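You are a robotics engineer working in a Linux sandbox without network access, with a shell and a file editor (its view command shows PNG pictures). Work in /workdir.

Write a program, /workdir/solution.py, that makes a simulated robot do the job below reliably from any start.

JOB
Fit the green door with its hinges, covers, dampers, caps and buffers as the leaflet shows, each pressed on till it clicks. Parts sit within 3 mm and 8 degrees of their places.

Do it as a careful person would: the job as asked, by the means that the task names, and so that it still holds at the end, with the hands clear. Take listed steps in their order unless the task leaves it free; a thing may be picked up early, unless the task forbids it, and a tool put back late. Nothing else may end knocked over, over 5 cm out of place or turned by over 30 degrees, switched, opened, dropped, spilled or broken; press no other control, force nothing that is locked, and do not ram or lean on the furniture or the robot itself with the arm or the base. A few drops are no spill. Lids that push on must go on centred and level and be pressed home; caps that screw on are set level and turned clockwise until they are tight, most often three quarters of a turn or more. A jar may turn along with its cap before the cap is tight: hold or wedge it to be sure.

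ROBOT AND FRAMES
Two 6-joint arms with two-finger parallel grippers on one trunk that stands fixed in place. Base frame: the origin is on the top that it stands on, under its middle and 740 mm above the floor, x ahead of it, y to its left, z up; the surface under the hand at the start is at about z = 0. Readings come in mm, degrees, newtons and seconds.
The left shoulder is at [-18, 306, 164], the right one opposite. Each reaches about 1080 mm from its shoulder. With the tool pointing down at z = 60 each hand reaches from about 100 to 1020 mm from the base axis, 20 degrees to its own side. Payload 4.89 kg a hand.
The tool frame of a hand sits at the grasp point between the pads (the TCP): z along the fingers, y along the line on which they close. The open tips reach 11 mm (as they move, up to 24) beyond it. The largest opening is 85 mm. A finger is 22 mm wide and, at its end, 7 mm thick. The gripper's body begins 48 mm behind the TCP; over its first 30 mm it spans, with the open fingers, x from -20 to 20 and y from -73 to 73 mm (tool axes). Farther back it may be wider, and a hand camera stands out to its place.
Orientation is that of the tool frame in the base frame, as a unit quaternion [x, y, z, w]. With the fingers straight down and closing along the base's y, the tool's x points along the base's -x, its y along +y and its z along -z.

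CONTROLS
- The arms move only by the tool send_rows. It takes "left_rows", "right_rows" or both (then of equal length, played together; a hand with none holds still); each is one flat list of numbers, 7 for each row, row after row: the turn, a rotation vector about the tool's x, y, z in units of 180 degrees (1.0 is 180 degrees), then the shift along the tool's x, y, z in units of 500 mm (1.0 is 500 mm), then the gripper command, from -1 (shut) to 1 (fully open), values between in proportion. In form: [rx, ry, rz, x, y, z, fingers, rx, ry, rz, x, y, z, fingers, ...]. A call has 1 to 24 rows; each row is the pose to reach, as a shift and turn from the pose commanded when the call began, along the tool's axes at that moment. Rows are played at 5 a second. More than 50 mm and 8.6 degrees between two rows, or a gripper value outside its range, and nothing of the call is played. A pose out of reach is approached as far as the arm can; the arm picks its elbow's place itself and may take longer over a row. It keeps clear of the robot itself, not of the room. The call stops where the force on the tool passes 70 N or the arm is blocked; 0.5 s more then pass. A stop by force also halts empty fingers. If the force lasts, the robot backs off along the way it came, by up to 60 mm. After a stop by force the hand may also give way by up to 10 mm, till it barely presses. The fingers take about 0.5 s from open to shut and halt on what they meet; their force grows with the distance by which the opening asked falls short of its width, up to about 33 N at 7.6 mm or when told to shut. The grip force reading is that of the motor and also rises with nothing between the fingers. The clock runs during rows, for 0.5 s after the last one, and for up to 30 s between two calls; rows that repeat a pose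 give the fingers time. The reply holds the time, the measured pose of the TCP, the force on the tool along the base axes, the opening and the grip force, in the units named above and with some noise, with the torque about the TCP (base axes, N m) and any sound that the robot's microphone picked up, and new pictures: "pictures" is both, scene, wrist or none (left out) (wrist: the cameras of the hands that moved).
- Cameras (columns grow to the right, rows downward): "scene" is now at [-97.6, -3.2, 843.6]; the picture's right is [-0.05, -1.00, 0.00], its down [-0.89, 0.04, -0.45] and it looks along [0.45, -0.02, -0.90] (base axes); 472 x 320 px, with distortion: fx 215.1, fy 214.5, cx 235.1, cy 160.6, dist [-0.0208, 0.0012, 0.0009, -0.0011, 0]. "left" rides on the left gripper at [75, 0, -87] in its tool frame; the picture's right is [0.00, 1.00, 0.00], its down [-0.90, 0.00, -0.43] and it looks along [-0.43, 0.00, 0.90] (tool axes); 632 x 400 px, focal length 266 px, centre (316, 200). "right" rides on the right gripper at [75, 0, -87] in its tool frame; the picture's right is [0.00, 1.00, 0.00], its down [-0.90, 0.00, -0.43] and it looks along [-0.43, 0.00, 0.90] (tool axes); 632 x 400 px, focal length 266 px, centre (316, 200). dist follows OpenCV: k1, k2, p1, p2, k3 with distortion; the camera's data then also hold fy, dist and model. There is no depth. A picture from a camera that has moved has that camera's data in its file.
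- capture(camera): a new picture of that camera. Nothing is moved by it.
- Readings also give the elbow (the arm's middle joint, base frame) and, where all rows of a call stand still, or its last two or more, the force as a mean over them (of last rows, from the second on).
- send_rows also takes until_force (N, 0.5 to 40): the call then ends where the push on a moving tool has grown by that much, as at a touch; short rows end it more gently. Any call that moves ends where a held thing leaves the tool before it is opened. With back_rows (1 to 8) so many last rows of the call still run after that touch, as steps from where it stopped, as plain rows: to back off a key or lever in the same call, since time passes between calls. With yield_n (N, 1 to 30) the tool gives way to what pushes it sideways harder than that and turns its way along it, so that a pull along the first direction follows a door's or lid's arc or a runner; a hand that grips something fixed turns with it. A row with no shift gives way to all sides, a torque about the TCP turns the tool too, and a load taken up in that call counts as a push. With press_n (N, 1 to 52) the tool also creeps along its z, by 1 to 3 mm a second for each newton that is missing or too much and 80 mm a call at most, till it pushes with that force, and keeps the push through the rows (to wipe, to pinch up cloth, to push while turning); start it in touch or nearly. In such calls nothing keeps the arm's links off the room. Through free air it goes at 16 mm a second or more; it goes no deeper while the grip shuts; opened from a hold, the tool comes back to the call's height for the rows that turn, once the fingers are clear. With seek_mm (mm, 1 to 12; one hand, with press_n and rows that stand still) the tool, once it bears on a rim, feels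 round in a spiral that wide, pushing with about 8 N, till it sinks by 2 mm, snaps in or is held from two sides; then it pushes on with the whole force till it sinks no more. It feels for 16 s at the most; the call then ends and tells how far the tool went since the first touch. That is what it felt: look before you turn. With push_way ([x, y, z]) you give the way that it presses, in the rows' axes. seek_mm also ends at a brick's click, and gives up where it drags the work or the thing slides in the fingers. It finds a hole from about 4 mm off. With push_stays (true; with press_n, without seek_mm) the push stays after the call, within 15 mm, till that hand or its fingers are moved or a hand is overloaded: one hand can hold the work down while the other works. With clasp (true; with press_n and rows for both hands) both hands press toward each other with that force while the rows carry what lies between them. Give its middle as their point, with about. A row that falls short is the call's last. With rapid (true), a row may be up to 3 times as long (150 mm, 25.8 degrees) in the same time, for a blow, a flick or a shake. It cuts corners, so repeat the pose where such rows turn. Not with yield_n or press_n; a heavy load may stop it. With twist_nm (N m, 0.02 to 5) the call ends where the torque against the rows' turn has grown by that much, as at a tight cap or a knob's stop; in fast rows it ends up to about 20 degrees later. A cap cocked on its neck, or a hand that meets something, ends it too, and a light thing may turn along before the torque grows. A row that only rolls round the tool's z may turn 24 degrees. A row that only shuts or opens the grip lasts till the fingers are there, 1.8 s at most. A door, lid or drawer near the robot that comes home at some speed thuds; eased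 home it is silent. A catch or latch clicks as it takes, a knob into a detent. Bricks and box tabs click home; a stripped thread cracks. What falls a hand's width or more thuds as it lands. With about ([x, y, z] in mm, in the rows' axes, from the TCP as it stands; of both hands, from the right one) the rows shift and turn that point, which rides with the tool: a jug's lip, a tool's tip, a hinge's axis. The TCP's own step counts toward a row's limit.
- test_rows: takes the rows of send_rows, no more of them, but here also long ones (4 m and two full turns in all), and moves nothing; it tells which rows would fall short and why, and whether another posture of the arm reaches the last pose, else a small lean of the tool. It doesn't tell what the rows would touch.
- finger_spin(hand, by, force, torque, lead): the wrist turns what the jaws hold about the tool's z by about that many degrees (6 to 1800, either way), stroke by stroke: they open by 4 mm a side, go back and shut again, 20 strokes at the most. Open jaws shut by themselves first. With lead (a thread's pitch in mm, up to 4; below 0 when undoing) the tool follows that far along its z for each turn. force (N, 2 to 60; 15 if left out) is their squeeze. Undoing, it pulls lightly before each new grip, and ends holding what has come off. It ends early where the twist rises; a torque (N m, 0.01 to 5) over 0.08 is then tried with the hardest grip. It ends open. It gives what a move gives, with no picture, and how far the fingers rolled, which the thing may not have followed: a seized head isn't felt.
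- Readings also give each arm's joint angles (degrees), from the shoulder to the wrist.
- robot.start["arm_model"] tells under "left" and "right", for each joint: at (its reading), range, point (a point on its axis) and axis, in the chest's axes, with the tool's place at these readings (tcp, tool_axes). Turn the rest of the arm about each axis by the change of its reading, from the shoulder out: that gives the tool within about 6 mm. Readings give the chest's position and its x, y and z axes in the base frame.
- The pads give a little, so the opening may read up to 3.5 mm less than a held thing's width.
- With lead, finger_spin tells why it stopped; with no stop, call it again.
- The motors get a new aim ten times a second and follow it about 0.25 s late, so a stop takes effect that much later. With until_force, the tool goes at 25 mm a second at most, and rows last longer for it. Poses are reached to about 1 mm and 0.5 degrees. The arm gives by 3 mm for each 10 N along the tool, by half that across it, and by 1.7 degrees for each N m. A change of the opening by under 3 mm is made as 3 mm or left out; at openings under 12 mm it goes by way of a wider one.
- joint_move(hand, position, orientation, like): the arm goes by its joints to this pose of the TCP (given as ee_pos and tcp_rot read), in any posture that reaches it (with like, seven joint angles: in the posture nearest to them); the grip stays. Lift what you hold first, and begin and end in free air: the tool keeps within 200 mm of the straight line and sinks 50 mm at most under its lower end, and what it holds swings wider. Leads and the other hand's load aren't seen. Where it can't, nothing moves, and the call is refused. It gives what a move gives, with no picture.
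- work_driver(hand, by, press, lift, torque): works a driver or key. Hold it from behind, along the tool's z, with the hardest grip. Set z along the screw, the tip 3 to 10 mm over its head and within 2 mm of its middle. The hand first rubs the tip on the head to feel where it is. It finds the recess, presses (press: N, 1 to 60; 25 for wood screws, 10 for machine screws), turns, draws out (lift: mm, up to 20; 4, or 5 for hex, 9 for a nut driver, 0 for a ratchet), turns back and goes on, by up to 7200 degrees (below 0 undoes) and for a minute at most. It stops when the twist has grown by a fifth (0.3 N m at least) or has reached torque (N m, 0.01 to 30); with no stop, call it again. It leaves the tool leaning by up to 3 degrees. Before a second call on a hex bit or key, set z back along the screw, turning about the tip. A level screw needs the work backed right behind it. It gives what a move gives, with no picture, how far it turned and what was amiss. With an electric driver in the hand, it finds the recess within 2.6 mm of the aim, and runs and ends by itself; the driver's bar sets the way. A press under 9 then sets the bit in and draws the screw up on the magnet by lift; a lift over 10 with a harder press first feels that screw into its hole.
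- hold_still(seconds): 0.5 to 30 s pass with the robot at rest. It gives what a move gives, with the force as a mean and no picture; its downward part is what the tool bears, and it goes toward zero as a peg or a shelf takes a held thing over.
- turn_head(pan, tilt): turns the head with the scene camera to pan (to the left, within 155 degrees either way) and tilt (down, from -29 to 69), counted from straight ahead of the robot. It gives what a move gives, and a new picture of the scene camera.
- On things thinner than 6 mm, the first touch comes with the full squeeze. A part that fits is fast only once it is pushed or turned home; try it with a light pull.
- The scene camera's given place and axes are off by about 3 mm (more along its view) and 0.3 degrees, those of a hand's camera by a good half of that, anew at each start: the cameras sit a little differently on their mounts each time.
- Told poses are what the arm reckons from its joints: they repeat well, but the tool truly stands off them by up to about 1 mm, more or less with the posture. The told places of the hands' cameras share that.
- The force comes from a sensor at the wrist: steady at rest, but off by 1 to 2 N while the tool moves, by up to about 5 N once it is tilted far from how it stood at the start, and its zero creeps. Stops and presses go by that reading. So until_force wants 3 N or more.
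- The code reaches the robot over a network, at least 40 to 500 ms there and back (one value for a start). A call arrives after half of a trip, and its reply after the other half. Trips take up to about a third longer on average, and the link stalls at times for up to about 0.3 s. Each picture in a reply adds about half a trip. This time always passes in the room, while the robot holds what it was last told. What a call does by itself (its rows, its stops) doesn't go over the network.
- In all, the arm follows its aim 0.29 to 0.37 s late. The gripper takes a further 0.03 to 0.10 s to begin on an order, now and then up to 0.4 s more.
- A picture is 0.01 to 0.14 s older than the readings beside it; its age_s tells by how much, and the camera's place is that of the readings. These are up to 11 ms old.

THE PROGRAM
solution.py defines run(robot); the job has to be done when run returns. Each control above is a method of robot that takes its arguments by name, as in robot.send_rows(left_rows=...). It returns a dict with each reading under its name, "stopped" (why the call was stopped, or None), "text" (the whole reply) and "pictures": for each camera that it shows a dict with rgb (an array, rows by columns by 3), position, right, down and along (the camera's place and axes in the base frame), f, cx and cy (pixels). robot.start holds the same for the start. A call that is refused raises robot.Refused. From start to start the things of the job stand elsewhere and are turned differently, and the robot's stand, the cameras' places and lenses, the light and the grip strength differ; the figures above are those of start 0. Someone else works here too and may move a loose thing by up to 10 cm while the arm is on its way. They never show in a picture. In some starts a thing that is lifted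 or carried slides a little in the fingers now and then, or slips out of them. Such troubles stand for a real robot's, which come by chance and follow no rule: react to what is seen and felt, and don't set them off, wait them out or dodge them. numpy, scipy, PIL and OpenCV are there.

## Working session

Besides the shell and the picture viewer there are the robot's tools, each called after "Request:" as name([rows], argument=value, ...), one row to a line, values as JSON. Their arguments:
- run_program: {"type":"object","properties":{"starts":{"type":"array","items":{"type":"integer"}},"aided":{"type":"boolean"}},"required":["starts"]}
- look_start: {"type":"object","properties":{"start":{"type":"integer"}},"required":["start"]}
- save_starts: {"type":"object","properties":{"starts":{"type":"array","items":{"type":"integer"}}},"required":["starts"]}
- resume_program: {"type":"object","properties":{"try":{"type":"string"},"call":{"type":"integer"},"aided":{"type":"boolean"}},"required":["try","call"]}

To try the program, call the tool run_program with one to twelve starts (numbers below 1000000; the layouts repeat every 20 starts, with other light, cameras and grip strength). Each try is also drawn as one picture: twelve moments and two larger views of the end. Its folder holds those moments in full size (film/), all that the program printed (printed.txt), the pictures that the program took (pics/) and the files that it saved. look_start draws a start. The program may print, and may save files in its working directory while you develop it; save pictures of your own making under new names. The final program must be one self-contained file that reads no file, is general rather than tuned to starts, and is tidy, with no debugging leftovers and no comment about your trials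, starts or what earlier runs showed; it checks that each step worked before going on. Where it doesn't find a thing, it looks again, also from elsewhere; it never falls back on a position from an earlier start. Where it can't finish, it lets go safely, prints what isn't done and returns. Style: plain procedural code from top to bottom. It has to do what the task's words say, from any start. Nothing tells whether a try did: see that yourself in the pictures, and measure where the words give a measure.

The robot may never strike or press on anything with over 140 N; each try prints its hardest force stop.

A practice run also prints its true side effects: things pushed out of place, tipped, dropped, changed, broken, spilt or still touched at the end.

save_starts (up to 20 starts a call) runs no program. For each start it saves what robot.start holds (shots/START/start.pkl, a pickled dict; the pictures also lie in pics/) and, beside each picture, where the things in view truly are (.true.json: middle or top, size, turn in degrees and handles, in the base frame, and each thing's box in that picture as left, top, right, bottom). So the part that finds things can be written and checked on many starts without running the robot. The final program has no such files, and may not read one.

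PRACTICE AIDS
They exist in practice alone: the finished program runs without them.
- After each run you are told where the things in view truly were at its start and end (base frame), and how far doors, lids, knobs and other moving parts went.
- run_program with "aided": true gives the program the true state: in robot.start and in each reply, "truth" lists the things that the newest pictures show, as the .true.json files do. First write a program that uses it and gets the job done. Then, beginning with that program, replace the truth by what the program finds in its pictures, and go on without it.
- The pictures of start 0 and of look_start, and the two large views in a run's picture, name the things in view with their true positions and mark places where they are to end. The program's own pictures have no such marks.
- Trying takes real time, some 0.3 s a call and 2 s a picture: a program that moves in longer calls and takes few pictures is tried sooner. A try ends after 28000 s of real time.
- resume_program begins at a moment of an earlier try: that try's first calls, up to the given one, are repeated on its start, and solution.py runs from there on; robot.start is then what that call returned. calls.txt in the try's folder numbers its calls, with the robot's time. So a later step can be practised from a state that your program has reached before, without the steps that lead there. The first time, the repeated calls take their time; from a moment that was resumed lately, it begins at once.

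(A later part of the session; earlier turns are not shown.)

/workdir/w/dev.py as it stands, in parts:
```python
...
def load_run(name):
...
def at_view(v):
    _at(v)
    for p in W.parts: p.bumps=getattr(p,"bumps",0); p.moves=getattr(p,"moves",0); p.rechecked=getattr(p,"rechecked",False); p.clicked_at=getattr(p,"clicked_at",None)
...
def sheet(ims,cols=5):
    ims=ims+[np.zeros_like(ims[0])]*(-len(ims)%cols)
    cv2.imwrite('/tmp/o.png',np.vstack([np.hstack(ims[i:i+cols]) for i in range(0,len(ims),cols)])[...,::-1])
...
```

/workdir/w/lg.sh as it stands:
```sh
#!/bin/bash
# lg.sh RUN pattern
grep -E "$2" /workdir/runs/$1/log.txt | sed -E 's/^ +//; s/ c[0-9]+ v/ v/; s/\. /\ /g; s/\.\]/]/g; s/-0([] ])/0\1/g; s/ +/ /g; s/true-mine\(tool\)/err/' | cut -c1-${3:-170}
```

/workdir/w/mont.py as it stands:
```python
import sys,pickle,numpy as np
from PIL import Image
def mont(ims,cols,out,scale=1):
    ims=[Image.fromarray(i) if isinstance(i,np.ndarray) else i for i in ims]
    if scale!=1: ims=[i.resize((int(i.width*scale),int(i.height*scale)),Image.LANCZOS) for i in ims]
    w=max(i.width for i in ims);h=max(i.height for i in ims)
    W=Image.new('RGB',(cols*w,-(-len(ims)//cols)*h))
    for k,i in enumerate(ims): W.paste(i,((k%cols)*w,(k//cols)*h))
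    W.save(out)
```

Request:
run_program(starts=[108,101,102,106,107,109,112,114,115,118,128,137], aided=true)

```text
start 108: the program ran to its end; ended at 1217 s after 628 calls; force stops 0; side effects: none; picture: runs/026_start108/film.png
truly, at the start (base frame, mm): green cupboard door middle [280.0, 90.0, 25.0], turned -90.0 degrees; cup hinge middle [296.0, 338.0, 22.0], turned -156.0 degrees; cup hinge middle [416.0, -283.0, 26.0], turned 86.0 degrees; cup cover middle [295.0, -166.0, 13.0], turned 105.0 degrees; hinge damper middle [146.0, -253.0, 20.0], turned 105.0 degrees; arm cap middle [238.0, -263.0, 15.0], turned -148.0 degrees; leaflet middle [509.0, -750.0, 133.0], turned -90.0 degrees; pad plate middle [345.0, -625.0, 5.0], turned -90.0 degrees
truly, at the end (base frame, mm): green cupboard door middle [282.0, 89.0, 25.0], turned -90.0 degrees; cup hinge middle [387.0, 204.0, 41.0], turned -90.0 degrees; cup hinge middle [387.0, -26.0, 41.0], turned -90.0 degrees; cup cover middle [346.0, 204.0, 39.0], turned 90.0 degrees; cup cover middle [346.0, -26.0, 39.0], turned -90.0 degrees; hinge damper middle [383.0, 204.0, 58.0], turned -90.0 degrees; hinge damper middle [383.0, -26.0, 58.0], turned -90.0 degrees; arm cap middle [421.0, -26.0, 53.0], turned 90.0 degrees; arm cap middle [420.0, 204.0, 53.0], turned -90.0 degrees; door buffer middle [209.0, -69.0, 34.0], turned 107.0 degrees; leaflet middle [575.0, 90.0, 133.0], turned -90.0 degrees; hinge parts board middle [315.0, 90.0, 13.0], turned -90.0 degrees
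Setback: the buffer has slipped from the fingers.
Setback: the buffer has slipped from the fingers.
All parts are fitted.
dev: sim 1217.3 real 2384 cpu 133 views 138

start 101: the program ran to its end; ended at 1245 s after 553 calls; force stops 0; side effects: none; picture: runs/026_start101/film.png
truly, at the start (base frame, mm): green cupboard door middle [256.0, 58.0, 25.0], turned -53.0 degrees; cup hinge middle [428.0, 342.0, 26.0], turned 25.0 degrees; cup hinge middle [421.0, -220.0, 26.0], turned 87.0 degrees; cup cover middle [262.0, 431.0, 12.0], turned 46.0 degrees; cup cover middle [161.0, -274.0, 11.0], turned 60.0 degrees; hinge damper middle [443.0, 438.0, 20.0], turned 134.0 degrees; hinge damper middle [198.0, -180.0, 20.0], turned 13.0 degrees; arm cap middle [245.0, -335.0, 15.0], turned 46.0 degrees; new rubber mount middle [243.0, -645.0, 28.0], turned -90.0 degrees; leaflet middle [509.0, -800.0, 133.0], turned -90.0 degrees; new rubber mount middle [198.0, -645.0, 28.0], turned -90.0 degrees; cracked rubber mount middle [243.0, -605.0, 28.0], turned -90.0 degrees; pad plate middle [345.0, -675.0, 5.0], turned -90.0 degrees; new rubber mount middle [153.0, -645.0, 28.0], turned -90.0 degrees; cracked rubber mount middle [198.0, -605.0, 28.0], turned -90.0 degrees; cracked rubber mount middle [153.0, -605.0, 28.0], turned -90.0 degrees
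truly, at the end (base frame, mm): green cupboard door middle [258.0, 57.0, 25.0], turned -53.0 degrees; cup hinge middle [274.0, 212.0, 41.0], turned -53.0 degrees; cup hinge middle [411.0, 27.0, 41.0], turned -53.0 degrees; cup cover middle [378.0, 3.0, 39.0], turned 127.0 degrees; cup cover middle [241.0, 187.0, 39.0], turned -53.0 degrees; hinge damper middle [270.0, 209.0, 58.0], turned -53.0 degrees; hinge damper middle [408.0, 25.0, 58.0], turned -53.0 degrees; arm cap middle [438.0, 47.0, 53.0], turned -53.0 degrees; arm cap middle [301.0, 232.0, 53.0], turned 126.0 degrees; door buffer middle [105.0, 140.0, 34.0], turned 92.0 degrees; hinge parts board middle [317.0, 40.0, 13.0], turned -90.0 degrees; leaflet middle [575.0, 40.0, 133.0], turned -90.0 degrees
All parts are fitted.
dev: sim 1245.0 real 2609 cpu 119 views 109

start 102: the program ran to its end; ended at 1117 s after 566 calls; force stops 0; side effects: none; picture: runs/026_start102/film.png
truly, at the start (base frame, mm): green cupboard door middle [314.0, 52.0, 25.0], turned 94.0 degrees; cup hinge middle [193.0, 417.0, 16.0], turned 145.0 degrees; cup hinge middle [279.0, -210.0, 22.0], turned 101.0 degrees; cup cover middle [348.0, -303.0, 12.0], turned -59.0 degrees; hinge damper middle [484.0, 473.0, 20.0], turned -117.0 degrees; hinge damper middle [504.0, -246.0, 20.0], turned 125.0 degrees; arm cap middle [266.0, 293.0, 15.0], turned -90.0 degrees; arm cap middle [473.0, -316.0, 13.0], turned -24.0 degrees; door buffer middle [504.0, -79.0, 16.0], turned 114.0 degrees; leaflet middle [625.0, 90.0, 133.0], turned -90.0 degrees; leaflet middle [559.0, -750.0, 133.0], turned -90.0 degrees; hinge parts board middle [365.0, 90.0, 13.0], turned -90.0 degrees; pad plate middle [395.0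, -625.0, 5.0], turned -90.0 degrees; new rubber mount middle [248.0, -595.0, 28.0], turned -90.0 degrees; spares block middle [225.0, -575.0, 8.0], turned -90.0 degrees; new rubber mount middle [203.0, -595.0, 28.0], turned -90.0 degrees
truly, at the end (base frame, mm): green cupboard door middle [316.0, 55.0, 25.0], turned 94.0 degrees; cup hinge middle [218.0, -67.0, 41.0], turned 94.0 degrees; cup hinge middle [204.0, 163.0, 41.0], turned 93.0 degrees; cup cover middle [259.0, -64.0, 39.0], turned 94.0 degrees; cup cover middle [244.0, 166.0, 39.0], turned -87.0 degrees; hinge damper middle [207.0, 163.0, 58.0], turned 94.0 degrees; hinge damper middle [222.0, -66.0, 58.0], turned 93.0 degrees; arm cap middle [185.0, -69.0, 53.0], turned -86.0 degrees; arm cap middle [170.0, 161.0, 53.0], turned 94.0 degrees; door buffer middle [398.0, -98.0, 34.0], turned -78.0 degrees; leaflet middle [625.0, 90.0, 133.0], turned -90.0 degrees; hinge parts board middle [366.0, 90.0, 13.0], turned -90.0 degrees; cracked rubber mount middle [293.0, -555.0, 28.0], turned -90.0 degrees
Setback: a hinge is not where it was thought to be.
All parts are fitted.
dev: sim 1116.5 real 2313 cpu 119 views 112

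start 106: the program ran to its end; ended at 996 s after 554 calls; force stops 0; side effects: none; picture: runs/026_start106/film.png
truly, at the start (base frame, mm): green cupboard door middle [306.0, 82.0, 22.0], turned 6.0 degrees; cup hinge middle [360.0, -204.0, 22.0], turned -169.0 degrees; cup cover middle [501.0, 444.0, 12.0], turned 179.0 degrees; cup cover middle [221.0, -214.0, 12.0], turned 180.0 degrees; hinge damper middle [335.0, 379.0, 20.0], turned 28.0 degrees; hinge damper middle [275.0, -266.0, 20.0], turned 146.0 degrees; arm cap middle [516.0, 346.0, 12.0], turned 89.0 degrees; arm cap middle [217.0, -114.0, 15.0], turned 134.0 degrees; door buffer middle [474.0, 391.0, 16.0], turned 9.0 degrees; cracked rubber mount middle [293.0, -555.0, 28.0], turned -90.0 degrees; new rubber mount middle [293.0, -595.0, 28.0], turned -90.0 degrees; pad plate middle [395.0, -625.0, 5.0], turned -90.0 degrees; leaflet middle [559.0, -750.0, 133.0], turned -90.0 degrees; spares block middle [225.0, -575.0, 8.0], turned -90.0 degrees
truly, at the end (base frame, mm): green cupboard door middle [308.0, 84.0, 22.0], turned 6.0 degrees; cup hinge middle [183.0, 177.0, 34.0], turned 5.0 degrees; cup cover middle [187.0, 136.0, 34.0], turned 5.0 degrees; hinge damper middle [184.0, 174.0, 51.0], turned 6.0 degrees; arm cap middle [180.0, 211.0, 46.0], turned 6.0 degrees; door buffer middle [472.0, 27.0, 34.0], turned 1.0 degrees; door buffer middle [158.0, -4.0, 34.0], turned 14.0 degrees; leaflet middle [625.0, 90.0, 133.0], turned -90.0 degrees; hinge parts board middle [358.0, 104.0, 13.0], turned -90.0 degrees; cracked rubber mount middle [293.0, -555.0, 28.0], turned -90.0 degrees
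Setback: a cap is not where it was thought to be.
All parts are fitted.
dev: sim 995.9 real 2059 cpu 107 views 113

start 107: the program ran to its end; ended at 854 s after 484 calls; force stops 0; side effects: none; picture: runs/026_start107/film.png
truly, at the start (base frame, mm): green cupboard door middle [305.0, -11.0, 25.0], turned -112.0 degrees; cup hinge middle [189.0, 272.0, 18.0], turned 65.0 degrees; cup hinge middle [487.0, -393.0, 19.0], turned 179.0 degrees; cup cover middle [321.0, 343.0, 13.0], turned 113.0 degrees; cup cover middle [254.0, -231.0, 13.0], turned -32.0 degrees; hinge damper middle [476.0, 348.0, 20.0], turned -47.0 degrees; hinge damper middle [291.0, -315.0, 20.0], turned -178.0 degrees; arm cap middle [236.0, 357.0, 15.0], turned 61.0 degrees; arm cap middle [363.0, -337.0, 15.0], turned 59.0 degrees; door buffer middle [345.0, 252.0, 16.0], turned -25.0 degrees; door buffer middle [531.0, -262.0, 7.0], turned -30.0 degrees; cracked rubber mount middle [293.0, -655.0, 28.0], turned -90.0 degrees; hinge parts board middle [365.0, -10.0, 13.0], turned -90.0 degrees; new rubber mount middle [293.0, -695.0, 28.0], turned -90.0 degrees; cracked rubber mount middle [248.0, -655.0, 28.0], turned -90.0 degrees; leaflet middle [625.0, -10.0, 133.0], turned -90.0 degrees
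truly, at the end (base frame, mm): green cupboard door middle [305.0, -11.0, 25.0], turned -112.0 degrees; cup hinge middle [446.0, 56.0, 41.0], turned -112.0 degrees; cup hinge middle [359.0, -157.0, 41.0], turned -112.0 degrees; cup cover middle [408.0, 72.0, 39.0], turned -112.0 degrees; cup cover middle [321.0, -141.0, 39.0], turned 67.0 degrees; hinge damper middle [442.0, 57.0, 58.0], turned -113.0 degrees; hinge damper middle [355.0, -155.0, 58.0], turned -112.0 degrees; arm cap middle [477.0, 43.0, 53.0], turned -113.0 degrees; arm cap middle [389.0, -170.0, 53.0], turned -112.0 degrees; door buffer middle [178.0, -129.0, 34.0], turned 149.0 degrees; door buffer middle [298.0, 163.0, 34.0], turned -53.0 degrees; hinge parts board middle [366.0, -10.0, 13.0], turned -90.0 degrees; leaflet middle [625.0, -10.0, 133.0], turned -90.0 degrees
All parts are fitted.
dev: sim 853.8 real 1763 cpu 96 views 100

start 109: the program ran to its end; ended at 2720 s after 1591 calls; force stops 0; side effects: none; picture: runs/026_start109/film.png
truly, at the start (base frame, mm): green cupboard door middle [301.0, 5.0, 25.0], turned -80.0 degrees; cup hinge middle [453.0, 298.0, 32.0], turned -90.0 degrees; cup hinge middle [405.0, -286.0, 32.0], turned -100.0 degrees; cup cover middle [292.0, 340.0, 13.0], turned -101.0 degrees; cup cover middle [234.0, -312.0, 13.0], turned -54.0 degrees; hinge damper middle [351.0, 309.0, 20.0], turned 135.0 degrees; hinge damper middle [298.0, -261.0, 20.0], turned 102.0 degrees; arm cap middle [359.0, -366.0, 13.0], turned 7.0 degrees; pad plate middle [395.0, -675.0, 5.0], turned -90.0 degrees; leaflet middle [559.0, -800.0, 133.0], turned -90.0 degrees; new rubber mount middle [292.0, -645.0, 28.0], turned -90.0 degrees;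 cracked rubber mount middle [292.0, -605.0, 28.0], turned -90.0 degrees; new rubber mount middle [247.0, -645.0, 28.0], turned -90.0 degrees; cracked rubber mount middle [247.0, -605.0, 28.0], turned -90.0 degrees; new rubber mount middle [202.0, -645.0, 28.0], turned -90.0 degrees; spares block middle [225.0, -625.0, 8.0], turned -90.0 degrees
truly, at the end (base frame, mm): green cupboard door middle [297.0, 5.0, 25.0], turned -80.0 degrees; cup hinge middle [379.0, 137.0, 41.0], turned -80.0 degrees; cup hinge middle [421.0, -90.0, 41.0], turned -80.0 degrees; cup cover middle [339.0, 129.0, 39.0], turned -79.0 degrees; cup cover middle [380.0, -97.0, 39.0], turned 101.0 degrees; hinge damper middle [375.0, 136.0, 58.0], turned -80.0 degrees; hinge damper middle [417.0, -90.0, 58.0], turned -79.0 degrees; arm cap middle [454.0, -84.0, 53.0], turned 100.0 degrees; arm cap middle [412.0, 143.0, 53.0], turned -80.0 degrees; door buffer middle [254.0, -164.0, 34.0], turned 159.0 degrees; door buffer middle [196.0, 147.0, 34.0], turned 30.0 degrees; leaflet middle [625.0, 40.0, 133.0], turned -90.0 degrees; hinge parts board middle [366.0, 40.0, 13.0], turned -90.0 degrees
Setback: the cover has slipped from the fingers.
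Setback: a cover is not where it was thought to be.
Setback: a cover is not where it was thought to be.
Setback: a cover is not where it was thought to be.
Setback: the cover did not go into its seat.
Setback: the cover did not go into its seat.
Setback: the cover did not go into its seat.
Setback: the cover did not go into its seat.
Setback: the cover is not seen to lie on its seat.
Setback: a cover is not where it was thought to be.
Setback: a cover is not where it was thought to be.
Setback: a cover is not where it was thought to be.
Setback: a cover is not where it was thought to be.
Setback: the cover did not go into its seat.
Setback: the cover did not come up freely.
Setback: the cover is not seen to lie on its seat.
Setback: the fingers did not shut rightly on the cover.
Setback: a cover is not where it was thought to be.
Setback: a cover is not where it was thought to be.
Setback: a cover is not where it was thought to be.
Setback: the fingers did not shut rightly on the cover.
Setback: a cover is not where it was thought to be.
Setback: the cover did not go into its seat.
Setback: the cover did not go into its seat.
Setback: a cover is not where it was thought to be.
Setback: a cover is not where it was thought to be.
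Setback: a cover is not where it was thought to be.
Setback: a cover is not where it was thought to be.
Setback: the cover has slipped from the fingers.
Setback: a cover is not where it was thought to be.
Setback: a cover is not where it was thought to be.
Setback: a cover is not where it was thought to be.
Setback: a cover is not where it was thought to be.
Setback: the cover did not go into its seat.
Setback: the cover has slipped from the fingers.
Setback: the cover did not go into its seat.
Setback: the cover did not go into its seat.
Setback: a cover is not where it was thought to be.
Setback: a cover is not where it was thought to be.
Setback: the buffer has slipped from the fingers.
All parts are fitted.
dev: sim 2720.1 real 5182 cpu 351 views 483

start 112: the program ran to its end; ended at 1046 s after 547 calls; force stops 0; side effects: none; picture: runs/026_start112/film.png
truly, at the start (base frame, mm): green cupboard door middle [414.0, 38.0, 25.0], turned -91.0 degrees; cup hinge middle [494.0, 370.0, 22.0], turned 169.0 degrees; cup hinge middle [520.0, -285.0, 19.0], turned -129.0 degrees; cup cover middle [229.0, 306.0, 13.0], turned -113.0 degrees; cup cover middle [368.0, -366.0, 10.0], turned -90.0 degrees; hinge damper middle [316.0, 269.0, 20.0], turned 163.0 degrees; hinge damper middle [313.0, -235.0, 20.0], turned -4.0 degrees; arm cap middle [356.0, 412.0, 15.0], turned 138.0 degrees; arm cap middle [231.0, -300.0, 15.0], turned 139.0 degrees; leaflet middle [625.0, 40.0, 133.0], turned -90.0 degrees; leaflet middle [559.0, -800.0, 133.0], turned -90.0 degrees; hinge parts board middle [365.0, 40.0, 13.0], turned -90.0 degrees; pad plate middle [395.0, -675.0, 5.0], turned -90.0 degrees; new rubber mount middle [248.0, -645.0,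 28.0], turned -90.0 degrees; cracked rubber mount middle [248.0, -605.0, 28.0], turned -90.0 degrees; new rubber mount middle [203.0, -645.0, 28.0], turned -90.0 degrees
truly, at the end (base frame, mm): green cupboard door middle [349.0, 39.0, 25.0], turned -91.0 degrees; cup hinge middle [452.0, -78.0, 41.0], turned -91.0 degrees; cup cover middle [414.0, 153.0, 39.0], turned 90.0 degrees; cup cover middle [411.0, -77.0, 39.0], turned 89.0 degrees; hinge damper middle [451.0, 152.0, 58.0], turned -91.0 degrees; hinge damper middle [448.0, -78.0, 58.0], turned -90.0 degrees; arm cap middle [489.0, 152.0, 53.0], turned -91.0 degrees; arm cap middle [486.0, -78.0, 53.0], turned -91.0 degrees; door buffer middle [274.0, -118.0, 34.0], turned -89.0 degrees; hinge parts board middle [366.0, 40.0, 13.0], turned -90.0 degrees
All parts are fitted.
dev: sim 1046.3 real 2022 cpu 83 views 113

start 114: the program ran to its end; ended at 1016 s after 607 calls; force stops 0; side effects: none; picture: runs/026_start114/film.png
truly, at the start (base frame, mm): green cupboard door middle [357.0, 119.0, 25.0], turned 93.0 degrees; cup hinge middle [451.0, 350.0, 32.0], turned -90.0 degrees; cup hinge middle [528.0, -254.0, 19.0], turned -106.0 degrees; cup cover middle [254.0, 389.0, 13.0], turned -147.0 degrees; cup cover middle [288.0, -255.0, 13.0], turned 69.0 degrees; hinge damper middle [330.0, 436.0, 20.0], turned 150.0 degrees; hinge damper middle [274.0, -152.0, 20.0], turned 104.0 degrees; arm cap middle [280.0, 446.0, 15.0], turned 76.0 degrees; arm cap middle [348.0, -305.0, 15.0], turned -13.0 degrees; door buffer middle [296.0, 347.0, 16.0], turned -60.0 degrees; door buffer middle [374.0, -147.0, 16.0], turned -1.0 degrees; hinge parts board middle [364.0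, 92.0, 13.0], turned -90.0 degrees; pad plate middle [395.0, -625.0, 5.0], turned -90.0 degrees; leaflet middle [559.0, -750.0, 133.0], turned -90.0 degrees; leaflet middle [625.0, 90.0, 133.0], turned -90.0 degrees
truly, at the end (base frame, mm): green cupboard door middle [357.0, 119.0, 25.0], turned 93.0 degrees; cup hinge middle [246.0, 228.0, 41.0], turned 93.0 degrees; cup hinge middle [258.0, -1.0, 41.0], turned 93.0 degrees; cup cover middle [287.0, 231.0, 39.0], turned 93.0 degrees; cup cover middle [299.0, 1.0, 39.0], turned 93.0 degrees; hinge damper middle [250.0, 229.0, 58.0], turned 93.0 degrees; hinge damper middle [262.0, -1.0, 58.0], turned 93.0 degrees; arm cap middle [213.0, 227.0, 53.0], turned 92.0 degrees; arm cap middle [225.0, -3.0, 53.0], turned 93.0 degrees; door buffer middle [438.0, -35.0, 34.0], turned 122.0 degrees; door buffer middle [422.0, 281.0, 34.0], turned 100.0 degrees; leaflet middle [625.0, 90.0, 133.0], turned -90.0 degrees; hinge parts board middle [364.0, 92.0, 13.0], turned -90.0 degrees; cracked rubber mount middle [293.0, -555.0, 28.0], turned -90.0 degrees
Setback: the hinge has slipped from the fingers.
Setback: the hinge did not go into its seat.
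Setback: the hinge did not go into its seat.
Setback: a cap is not where it was thought to be.
Setback: the buffer has slipped from the fingers.
All parts are fitted.
dev: sim 1015.9 real 2110 cpu 122 views 136

start 115: the program ran to its end; ended at 1136 s after 519 calls; force stops 0; side effects: none; picture: runs/026_start115/film.png
truly, at the start (base frame, mm): green cupboard door middle [330.0, 90.0, 25.0], turned -90.0 degrees; cup hinge middle [453.0, 348.0, 32.0], turned -90.0 degrees; cup hinge middle [320.0, -335.0, 13.0], turned 102.0 degrees; cup cover middle [281.0, 478.0, 13.0], turned 176.0 degrees; cup cover middle [507.0, -284.0, 12.0], turned -154.0 degrees; hinge damper middle [543.0, 422.0, 12.0], turned -30.0 degrees; hinge damper middle [193.0, -128.0, 12.0], turned 168.0 degrees; arm cap middle [301.0, 356.0, 15.0], turned -4.0 degrees; arm cap middle [498.0, -142.0, 15.0], turned -145.0 degrees; door buffer middle [362.0, 525.0, 9.0], turned -133.0 degrees; leaflet middle [559.0, -750.0, 133.0], turned -90.0 degrees; pad plate middle [395.0, -625.0, 5.0], turned -90.0 degrees; spares block middle [225.0, -575.0, 8.0], turned -90.0 degrees; cracked rubber mount middle [203.0, -555.0, 28.0], turned -90.0 degrees; new rubber mount middle [203.0, -595.0, 28.0], turned -90.0 degrees
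truly, at the end (base frame, mm): green cupboard door middle [336.0, 84.0, 25.0], turned -87.0 degrees; cup hinge middle [435.0, 204.0, 41.0], turned -87.0 degrees; cup hinge middle [446.0, -25.0, 41.0], turned -87.0 degrees; cup cover middle [394.0, 202.0, 39.0], turned 94.0 degrees; cup cover middle [405.0, -27.0, 39.0], turned -87.0 degrees; hinge damper middle [442.0, -26.0, 58.0], turned -87.0 degrees; hinge damper middle [431.0, 204.0, 58.0], turned -87.0 degrees; arm cap middle [480.0, -24.0, 53.0], turned -87.0 degrees; arm cap middle [468.0, 206.0, 53.0], turned -87.0 degrees; door buffer middle [255.0, 239.0, 34.0], turned -52.0 degrees; door buffer middle [270.0, -77.0, 34.0], turned 160.0 degrees; hinge parts board middle [366.0, 90.0, 13.0], turned -90.0 degrees
Setback: the hinge is not seen to lie on its seat.
All parts are fitted.
dev: sim 1135.7 real 2136 cpu 84 views 109

start 118: the program ran to its end; ended at 966 s after 521 calls; force stops 0; side effects: none; picture: runs/026_start118/film.png
truly, at the start (base frame, mm): green cupboard door middle [296.0, 106.0, 25.0], turned -41.0 degrees; cup hinge middle [459.0, 370.0, 26.0], turned 111.0 degrees; cup hinge middle [201.0, -192.0, 19.0], turned 73.0 degrees; cup cover middle [270.0, 360.0, 13.0], turned -90.0 degrees; cup cover middle [292.0, -315.0, 11.0], turned -18.0 degrees; hinge damper middle [256.0, 426.0, 20.0], turned -115.0 degrees; hinge damper middle [333.0, -178.0, 20.0], turned -111.0 degrees; arm cap middle [514.0, 449.0, 10.0], turned 5.0 degrees; arm cap middle [509.0, -152.0, 15.0], turned 43.0 degrees; leaflet middle [559.0, -750.0, 133.0], turned -90.0 degrees; pad plate middle [395.0, -625.0, 5.0], turned -90.0 degrees; spares block middle [225.0, -575.0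, 8.0], turned -90.0 degrees
truly, at the end (base frame, mm): green cupboard door middle [292.0, 104.0, 25.0], turned -42.0 degrees; cup cover middle [420.0, 74.0, 39.0], turned -42.0 degrees; hinge damper middle [275.0, 257.0, 58.0], turned -42.0 degrees; hinge damper middle [445.0, 102.0, 58.0], turned -42.0 degrees; door buffer middle [126.0, 157.0, 34.0], turned 25.0 degrees; leaflet middle [625.0, 90.0, 133.0], turned -90.0 degrees; hinge parts board middle [367.0, 90.0, 13.0], turned -90.0 degrees; cracked rubber mount middle [293.0, -555.0, 28.0], turned -90.0 degrees
All parts are fitted.
dev: sim 966.4 real 2101 cpu 123 views 105

start 128: the program ran to its end; ended at 1005 s after 596 calls; force stops 0; side effects: none; picture: runs/026_start128/film.png
truly, at the start (base frame, mm): green cupboard door middle [280.0, 90.0, 25.0], turned -90.0 degrees; cup hinge middle [296.0, 338.0, 22.0], turned -156.0 degrees; cup hinge middle [416.0, -283.0, 26.0], turned 86.0 degrees; cup cover middle [295.0, -166.0, 13.0], turned 105.0 degrees; hinge damper middle [146.0, -253.0, 20.0], turned 105.0 degrees; arm cap middle [238.0, -263.0, 15.0], turned -148.0 degrees; leaflet middle [509.0, -750.0, 133.0], turned -90.0 degrees; pad plate middle [345.0, -625.0, 5.0], turned -90.0 degrees; new rubber mount middle [198.0, -595.0, 28.0], turned -90.0 degrees; cracked rubber mount middle [198.0, -555.0, 28.0], turned -90.0 degrees; spares block middle [175.0, -575.0, 8.0], turned -90.0 degrees
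truly, at the end (base frame, mm): green cupboard door middle [284.0, 93.0, 25.0], turned -92.0 degrees; cup hinge middle [392.0, 205.0, 41.0], turned -92.0 degrees; cup hinge middle [386.0, -25.0, 41.0], turned -92.0 degrees; cup cover middle [351.0, 206.0, 39.0], turned 89.0 degrees; cup cover middle [345.0, -24.0, 39.0], turned 88.0 degrees; hinge damper middle [388.0, 205.0, 58.0], turned -92.0 degrees; hinge damper middle [382.0, -25.0, 58.0], turned -92.0 degrees; arm cap middle [419.0, -26.0, 53.0], turned 89.0 degrees; arm cap middle [426.0, 204.0, 53.0], turned -92.0 degrees; door buffer middle [207.0, -63.0, 34.0], turned -29.0 degrees; hinge parts board middle [316.0, 90.0, 13.0], turned -90.0 degrees; leaflet middle [575.0, 90.0, 133.0], turned -90.0 degrees
Setback: the buffer is not seen to lie on its seat.
All parts are fitted.
dev: sim 1005.2 real 2037 cpu 114 views 122

start 137: the program ran to its end; ended at 1147 s after 587 calls; force stops 0; side effects: none; picture: runs/026_start137/film.png
truly, at the start (base frame, mm): green cupboard door middle [303.0, 60.0, 22.0], turned 173.0 degrees; cup hinge middle [192.0, 261.0, 16.0], turned 146.0 degrees; cup hinge middle [268.0, -202.0, 22.0], turned -116.0 degrees; cup cover middle [228.0, 229.0, 13.0], turned -122.0 degrees; cup cover middle [225.0, -280.0, 12.0], turned 18.0 degrees; hinge damper middle [346.0, 266.0, 20.0], turned -117.0 degrees; hinge damper middle [297.0, -317.0, 20.0], turned -68.0 degrees; arm cap middle [521.0, 255.0, 10.0], turned -165.0 degrees; arm cap middle [501.0, -343.0, 15.0], turned -11.0 degrees; door buffer middle [298.0, -362.0, 16.0], turned -178.0 degrees; hinge parts board middle [365.0, -10.0, 13.0], turned -90.0 degrees; cracked rubber mount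 middle [293.0, -655.0, 28.0], turned -90.0 degrees; new rubber mount middle [293.0, -695.0, 28.0], turned -90.0 degrees; leaflet middle [625.0, -10.0, 133.0], turned -90.0 degrees; pad plate middle [395.0, -725.0, 5.0], turned -90.0 degrees; spares block middle [225.0, -675.0, 8.0], turned -90.0 degrees
truly, at the end (base frame, mm): green cupboard door middle [306.0, 59.0, 22.0], turned 173.0 degrees; cup hinge middle [408.0, -59.0, 34.0], turned 174.0 degrees; cup hinge middle [180.0, -32.0, 34.0], turned 173.0 degrees; cup cover middle [184.0, 9.0, 34.0], turned 174.0 degrees; cup cover middle [413.0, -18.0, 34.0], turned -6.0 degrees; hinge damper middle [180.0, -29.0, 51.0], turned 173.0 degrees; hinge damper middle [409.0, -55.0, 51.0], turned 174.0 degrees; arm cap middle [176.0, -66.0, 45.0], turned -7.0 degrees; arm cap middle [405.0, -93.0, 45.0], turned 174.0 degrees; door buffer middle [472.0, 113.0, 35.0], turned 150.0 degrees; leaflet middle [625.0, -10.0, 133.0], turned -90.0 degrees; hinge parts board middle [368.0, -10.0, 13.0], turned -90.0 degrees
Setback: the left arm can't get out of the way.
Setback: the left arm can't get out of the way.
Setback: the left arm can't get out of the way.
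All parts are fitted.
dev: sim 1147.0 real 2355 cpu 139 views 118
```

```bash
cd /workdir; w/lg.sh 026_start109 "." 190 | awk '/== cover/{f=1} f' | grep -v "plan_carry.*ASIDE\|hold_door None" | head -120
```

```text
== cover c131 t238 setbacks 0
[244 v37] identify cover l [292.5 340 13][169.4 0 0] moved 1.3 m0.59
[244 v37] plan_carry cover to seat c22 r w69/85 t0 at [0 0 15] room 0 e18 -> r w69/81 t0 at [0 0 15] room 0 e0 [377 -96] cpu 1
[261 v39] identify cover r [290.9 340.1 13][169.4 0 0] moved 1.6 m0.57
[273 v40] come_down r short -0.4
[274 v40] close_on o68.7 f[ 0 0 0]
<c152> stopped in row 14 (right hand): the held thing left the tool; the commanded pose is now the measured one | 
Setback: the cover has slipped from the fingers.
== cover c153 t283 setbacks 1
[301 v44] search_part [520.6 48.1 9.4][-0.2 52.2 -0.1]
Setback: a cover is not where it was thought to be.
== cover c167 t312 setbacks 2
[326 v50] search_part [519.8 139.6 14.5][176.7 82.8 176.5]
Setback: a cover is not where it was thought to be.
== cover c179 t341 setbacks 3
[353 v56] search_part [518.4 179.3 14.1][-170.5 85.7 -169.9]
Setback: a cover is not where it was thought to be.
== cover c192 t370 setbacks 0
[376 v60] identify cover r [233.3 -311.7 13][35.7 0 0] moved 2.2 m0.64
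[376 v60] plan_carry cover to seat c25 r w69/85 t15 at [ 1 0 16] room 1 e6 -> r w69/81 t15 at [ 1 0 16] room 0 e2 [377 -96] cpu 0
[394 v61] come_down r short 0.4
[395 v61] close_on o68.7 f[ 1 -1 0]
[405 v62] check_hand 0.57 o68.7 d[0.1 0.1 -0.1][0 -0.1 0] err [-0.1 0 -0.8]
[405 v62] track_door 0.60 d[3.1 -3.2 0][1.6 0 0]
[408 v64] check_hand 0.43 o68.7 d[1.1 0.1 -1.5][0 0.3 0] err [-0.8 -0.1 0.7]
[408 v64] track_door 0.63 d[-0.2 -0.2 0][0 0 0]
[408 v64] plan_leave r w69/81 t15 at [0 0 18] room 0 e0
[412 v64] come_down r short 10.3
<c217> None | time_s: 429.1 left_ee_pos: [521.3, 163.0, 80.3] left_tcp_rot: [0.631, 0.754, -0.118, 0.138] left_contact_force: [-0.5, -0.5, -0.5] left_mean force: [-0.42, -0.4, -0.39] left_to
[429 v64] feel_in moved [ 1.2 -2.7 -0.3]
Setback: the cover did not go into its seat.
== cover c219 t432 setbacks 1
[432 v65] check_hand 0.56 o68.7 d[0 0 -0.1][0 -0.3 0] err [-1.1 -0.3 0.3]
[432 v65] plan_leave r w69/81 t15 at [0 0 19] room 0 e0
[433 v66] check_hand 0.54 o68.7 d[0 0 -0.1][0 -0.3 0] err [-0.7 0.1 0.1]
[433 v66] track_door 0.61 d[-0.1 -0.1 0][-0.1 0 0]
[436 v68] check_hand 0.55 o68.7 d[-0.1 0 0.1][0 0.1 0] err [-1.6 0 -0.2]
[436 v68] track_door 0.64 d[-0.2 0.2 0][0 0 0]
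[443 v68] come_down r short 10.7
<c232> None | time_s: 460.6 left_ee_pos: [521.3, 163.0, 80.3] left_tcp_rot: [0.631, 0.754, -0.118, 0.138] left_contact_force: [-0.5, -0.3, -0.4] left_mean force: [-0.36, -0.35, -0.52] left_t
[461 v68] feel_in moved [ 0.5 -2.6 0 ]
Setback: the cover did not go into its seat.
== cover c234 t463 setbacks 2
[463 v69] check_hand 0.57 o68.7 d[-0.1 0 0][0 -0.3 0] err [-1 -1 0.4]
[463 v69] plan_leave r w69/81 t16 at [ 0 0 18] room 0 e0
[464 v70] check_hand 0.56 o68.7 d[-0.1 0.1 0.1][0 -0.3 0] err [-0.9 -0.6 0.1]
[464 v70] track_door 0.65 d[0.2 0.1 0][0 0 0]
[468 v72] check_hand 0.54 o68.7 d[-0.3 0 -2.3][0 0.3 0] err [-0.7 -0.1 -0.1]
[468 v72] track_door 0.67 d[-0.1 -0.3 0][0 0 0]
[468 v72] plan_leave r w69/81 t16 at [ 0 0 21] room 0 e0
[475 v72] come_down r short 10.7
<c247> None | time_s: 492.1 left_ee_pos: [521.3, 163.0, 80.3] left_tcp_rot: [0.631, 0.754, -0.118, 0.138] left_contact_force: [-0.4, -0.3, -0.2] left_mean force: [-0.36, -0.34, -0.4] left_to
[492 v72] feel_in moved [ 1 -2.9 -0.5]
Setback: the cover did not go into its seat.
== cover c249 t495 setbacks 3
[495 v73] check_hand 0.61 o68.7 d[-0.1 0.1 0][0 -0.3 0] err [-0.7 0.2 -0.5]
[495 v73] plan_leave r w69/81 t16 at [ 1 0 21] room 0 e0
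[499 v74] check_hand 0.59 o68.7 d[-0.3 -0.4 0.4][0 -0.1 0] err [ 0.2 -0.2 0 ]
[507 v74] come_down r short 2.3
== cover c259 t510 setbacks 3
[515 v76] identify cover r [251.2 36.8 38.3][94.6 0 0] moved 0.8 m0.65
[515 v76] plan_carry cover to seat c6 r w69/85 t0 at [0 0 15] room 0 e2 -> r w69/81 t0 at [0 0 15] room 0 e0 [377 -97] cpu 0
[532 v77] come_down r short 0.3
[533 v77] close_on o68.7 f[0 0 1]
[539 v78] check_hand 0.62 o68.7 d[0.2 0 -0.2][0 -0.1 0] err [-0.5 -0.2 0.4]
[539 v78] track_door 0.70 d[0.1 0.4 0][-0.1 0 0]
[542 v80] check_hand 0.68 o68.7 d[0.3 0.1 -0.2][0 0 0] err [-0.8 -0.7 -0.2]
[542 v80] track_door 0.67 d[0.3 -0.1 0][-0.1 0 0]
[550 v80] come_down r short 11.0
<c286> None | time_s: 566.8 left_ee_pos: [521.3, 163.0, 80.3] left_tcp_rot: [0.631, 0.754, -0.118, 0.138] left_contact_force: [-0.5, 0.0, -0.2] left_mean force: [-0.34, -0.23, -0.24] left_to
[567 v80] feel_in moved [ 3.1 0.3 -0.5]
Setback: the cover did not go into its seat.
== cover c287 t568 setbacks 4
[568 v81] check_hand 0.62 o68.7 d[-0.1 0.1 0.1][0 0 0] err [-0.8 -0.9 -0.2]
[568 v81] plan_leave r w69/81 t0 at [-1 0 15] room 0 e0
[570 v82] check_hand 0.59 o68.7 d[-1.3 0 -1.6][0 0.7 0] err [ 0.4 -0.2 -1.5]
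[570 v82] track_door 0.66 d[0.1 0.1 0][0.1 0 0]
[570 v82] plan_leave r w69/81 t1 at [ 0 0 17] room 0 e0
[573 v84] check_hand 0.70 o68.7 d[0.1 0.1 0][0 0.2 0] err [ 0.6 0 -1.7]
[573 v84] track_door 0.72 d[0.2 0.2 0][0 0 0]
[580 v84] come_down r short 9.3
<c300> None | time_s: 597.5 left_ee_pos: [521.3, 163.0, 80.3] left_tcp_rot: [0.631, 0.754, -0.118, 0.138] left_contact_force: [-0.2, -0.3, -0.1] left_mean force: [-0.37, -0.3, -0.15] left_to
[598 v84] feel_in moved [ 2.2 -0.7 -0.3]
[611 v84] press 6.9->3.6 f[-3 -3 33] clicks 0
[617 v84] come_down r short 6.4
[628 v84] press 4.4->3.7 f[-7 -7 33] clicks 0
[630 v84] come_down r short 6.3
[640 v84] press 4.3->3.8 f[-6 -7 33] clicks 0
Setback: the cover is not seen to lie on its seat.
== cover c340 t646 setbacks 4
[677 v97] search_part [518 -29.1 11.2][-0.2 52.6 -0.1]
Setback: a cover is not where it was thought to be.
== cover c368 t689 setbacks 5
[717 v111] search_part [502.1 62.1 41.3][-48.4 68.4 -43.1]
Setback: a cover is not where it was thought to be.
== cover c397 t729 setbacks 6
[775 v131] search_part [527.4 220.3 13.1][ 7.2 87.3 -172.3]
Setback: a cover is not where it was thought to be.
== cover c439 t785 setbacks 7
[829 v151] search_part [517.6 -90.6 9.7][-0.1 52.8 0]
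Setback: a cover is not where it was thought to be.
== cover c479 t840 setbacks 5
[846 v155] identify cover r [378.3 -96.8 45.1][-168.6 -19.6 -8.5] moved 11.0 m0.55
[846 v155] track_door 0.72 d[-0.3 0.7 0][0 0 0]
[846 v155] plan_carry cover to seat c17 r w23/43 t21 at [ 0 -24 21] room 0 e4 -> r w23/35 t0 at [ 0 -24 21] room 1 e2 [378 -97] cpu 0
[863 v156] come_down r short 0.2
[864 v156] close_on o23.7 f[ 2 0 0]
[868 v157] check_hand 0.52 o23.7 d[0.7 -0.5 -2.3][0 0 -0.5] err [ 1.3 -1.4 -2.1]
[868 v157] track_door 0.70 d[-0.5 -0.3 0][0.1 0 0]
[868 v157] plan_leave r w23/35 t1 at [ -1 -24 24] room 0 e0
[873 v159] check_hand 0.60 o23.7 d[-0.1 0.2 -0.1][0 0 0] err [ 0.7 -1.5 -1.5]
[873 v159] track_door 0.68 d[0.2 0.2 0][-0.1 0 0]
[881 v159] come_down r short 11.4
<c507> None | time_s: 897.9 left_ee_pos: [517.7, 365.1, 244.5] left_tcp_rot: [0.965, 0.264, 0.002, -0.001] left_contact_force: [0.2, -0.2, -0.2] left_mean force: [0.07, -0.3, -0.38] left_tor
[898 v159] feel_in moved [-0.8 2.8 -1.3]
Setback: the cover did not go into its seat.
== cover c508 t900 setbacks 6
[900 v160] check_hand 0.56 o23.7 d[-0.2 -0.2 0][0 0 0] err [ 1.5 -1.2 -1.2]
[900 v160] plan_leave r w23/35 t1 at [ -1 -24 24] room 0 e0
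[907 v161] check_hand 0.62 o23.7 d[-1.3 -0.3 0.1][0 0 0] err [ 0.6 1.2 -1.8]
```

```bash
cd /workdir && cat > /tmp/t.py <<'E'
exec(open('/workdir/w/dev.py').read())
views,log=load_run('026_start109')
last=None
for v in views[36:]:
    tr=sorted([tuple(o['centre']) for o in v.truth or [] if o['name']=='cup cover'])
    if tr!=last and tr: print(v.number,round(v.time),tr,end=' | '); last=tr
ims=[]
for n in (41,42,43,44,62,63,64,80):
    v=views[n]; at_view(v)
    ims.append(cv2.resize((255*(v.rgb/255.)**0.7).astype(np.uint8),(474,300),interpolation=cv2.INTER_AREA))
sheet(ims,3)
E
python3 /tmp/t.py | cut -c1-2500
```

```text
36 241 [(234.0, -312.0, 13.0), (292.0, 340.0, 13.0)] | 41 289 [(234.0, -312.0, 13.0), (374.0, -88.0, 39.0)] | 62 405 [(374.0, -88.0, 39.0), (377.0, -96.0, 84.0)] | 63 406 [(374.0, -88.0, 39.0), (434.0, -87.0, 152.0)] | 64 408 [(374.0, -88.0, 39.0), (377.0, -98.0, 62.0)] | 65 432 [(374.0, -75.0, 39.0), (381.0, -99.0, 83.0)] | 66 433 [(374.0, -75.0, 39.0), (378.0, -97.0, 84.0)] | 67 435 [(374.0, -75.0, 39.0), (435.0, -87.0, 150.0)] | 68 436 [(374.0, -75.0, 39.0), (379.0, -97.0, 65.0)] | 69 463 [(371.0, -59.0, 39.0), (379.0, -100.0, 83.0)] | 70 464 [(371.0, -59.0, 39.0), (379.0, -98.0, 84.0)] | 71 466 [(371.0, -59.0, 39.0), (434.0, -87.0, 149.0)] | 72 468 [(371.0, -59.0, 39.0), (378.0, -97.0, 62.0)] | 73 495 [(368.0, -56.0, 39.0), (380.0, -99.0, 85.0)] | 74 499 [(252.0, 38.0, 84.0), (368.0, -56.0, 39.0)] | 75 512 [(253.0, 36.0, 38.0), (368.0, -56.0, 39.0)] | 78 539 [(368.0, -56.0, 39.0), (377.0, -98.0, 83.0)] | 79 541 [(368.0, -56.0, 39.0), (438.0, -87.0, 135.0)] | 80 542 [(368.0, -56.0, 39.0), (378.0, -98.0, 65.0)] | 81 568 [(371.0, -54.0, 39.0), (382.0, -98.0, 81.0)] | 82 570 [(371.0, -54.0, 39.0), (379.0, -98.0, 84.0)] | 83 571 [(371.0, -54.0, 39.0),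 (436.0, -86.0, 136.0)] | 84 573 [(371.0, -54.0, 39.0), (377.0, -97.0, 66.0)] | 85 646 [(370.0, -51.0, 39.0), (379.0, -97.0, 45.0)] | 157 868 [(370.0, -51.0, 39.0), (379.0, -98.0, 84.0)] | 158 872 [(369.0, -38.0, 135.0), (370.0, -51.0, 39.0)] | 159 873 [(370.0, -51.0, 39.0), (379.0, -97.0, 66.0)] | 160 900 [(375.0, -54.0, 38.0), (379.0, -95.0, 82.0)] | 161 907 [(252.0, 39.0, 86.0), (375.0, -54.0, 38.0)] | 162 920 [(255.0, 40.0, 38.0), (375.0, -54.0, 38.0)] | 165 943 [(255.0, 39.0, 38.0), (375.0, -54.0, 38.0)] | 168 973 [(375.0, -54.0, 38.0), (378.0, -97.0, 83.0)] | 169 975 [(375.0, -54.0, 38.0), (437.0, -86.0, 136.0)] | 170 976 [(375.0, -54.0, 38.0), (378.0, -97.0, 67.0)] | 171 1052 [(375.0, -49.0, 38.0), (379.0, -98.0, 43.0)] | 210 1219 [(361.0, -52.0, 38.0), (362.0, -104.0, 42.0)] | 219 1267 [(373.0, -101.0, 39.0), (380.0, -96.0, 83.0)] | 220 1269 [(373.0, -101.0, 39.0), (439.0, -85.0, 135.0)] | 221 1270 [(373.0, -101.0, 39.0), (380.0, -96.0, 65.0)] | 222 1297 [(370.0, -105.0, 39.0), (381.0, -98.0, 84.0)] | 223 1298 [(370.0, -105.0, 39.0), (380.0, -95.0, 85.0)] | 224 1300 [(370.0, -105.0, 39.0), (439.0, -85.0, 135.0)] | 225 1302 [(370.0, -105.0, 39.0), (380.0, -95.0, 65.0)] | 226 1328 [(370.0, -105.0, 39.0), (383.0, -97.0, 81.0)] | 227 1331 [(254.0, 39.0, 85.0), (370.0, -105.0, 39.0)] | 228 1345 [(254.0, 40.0
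```

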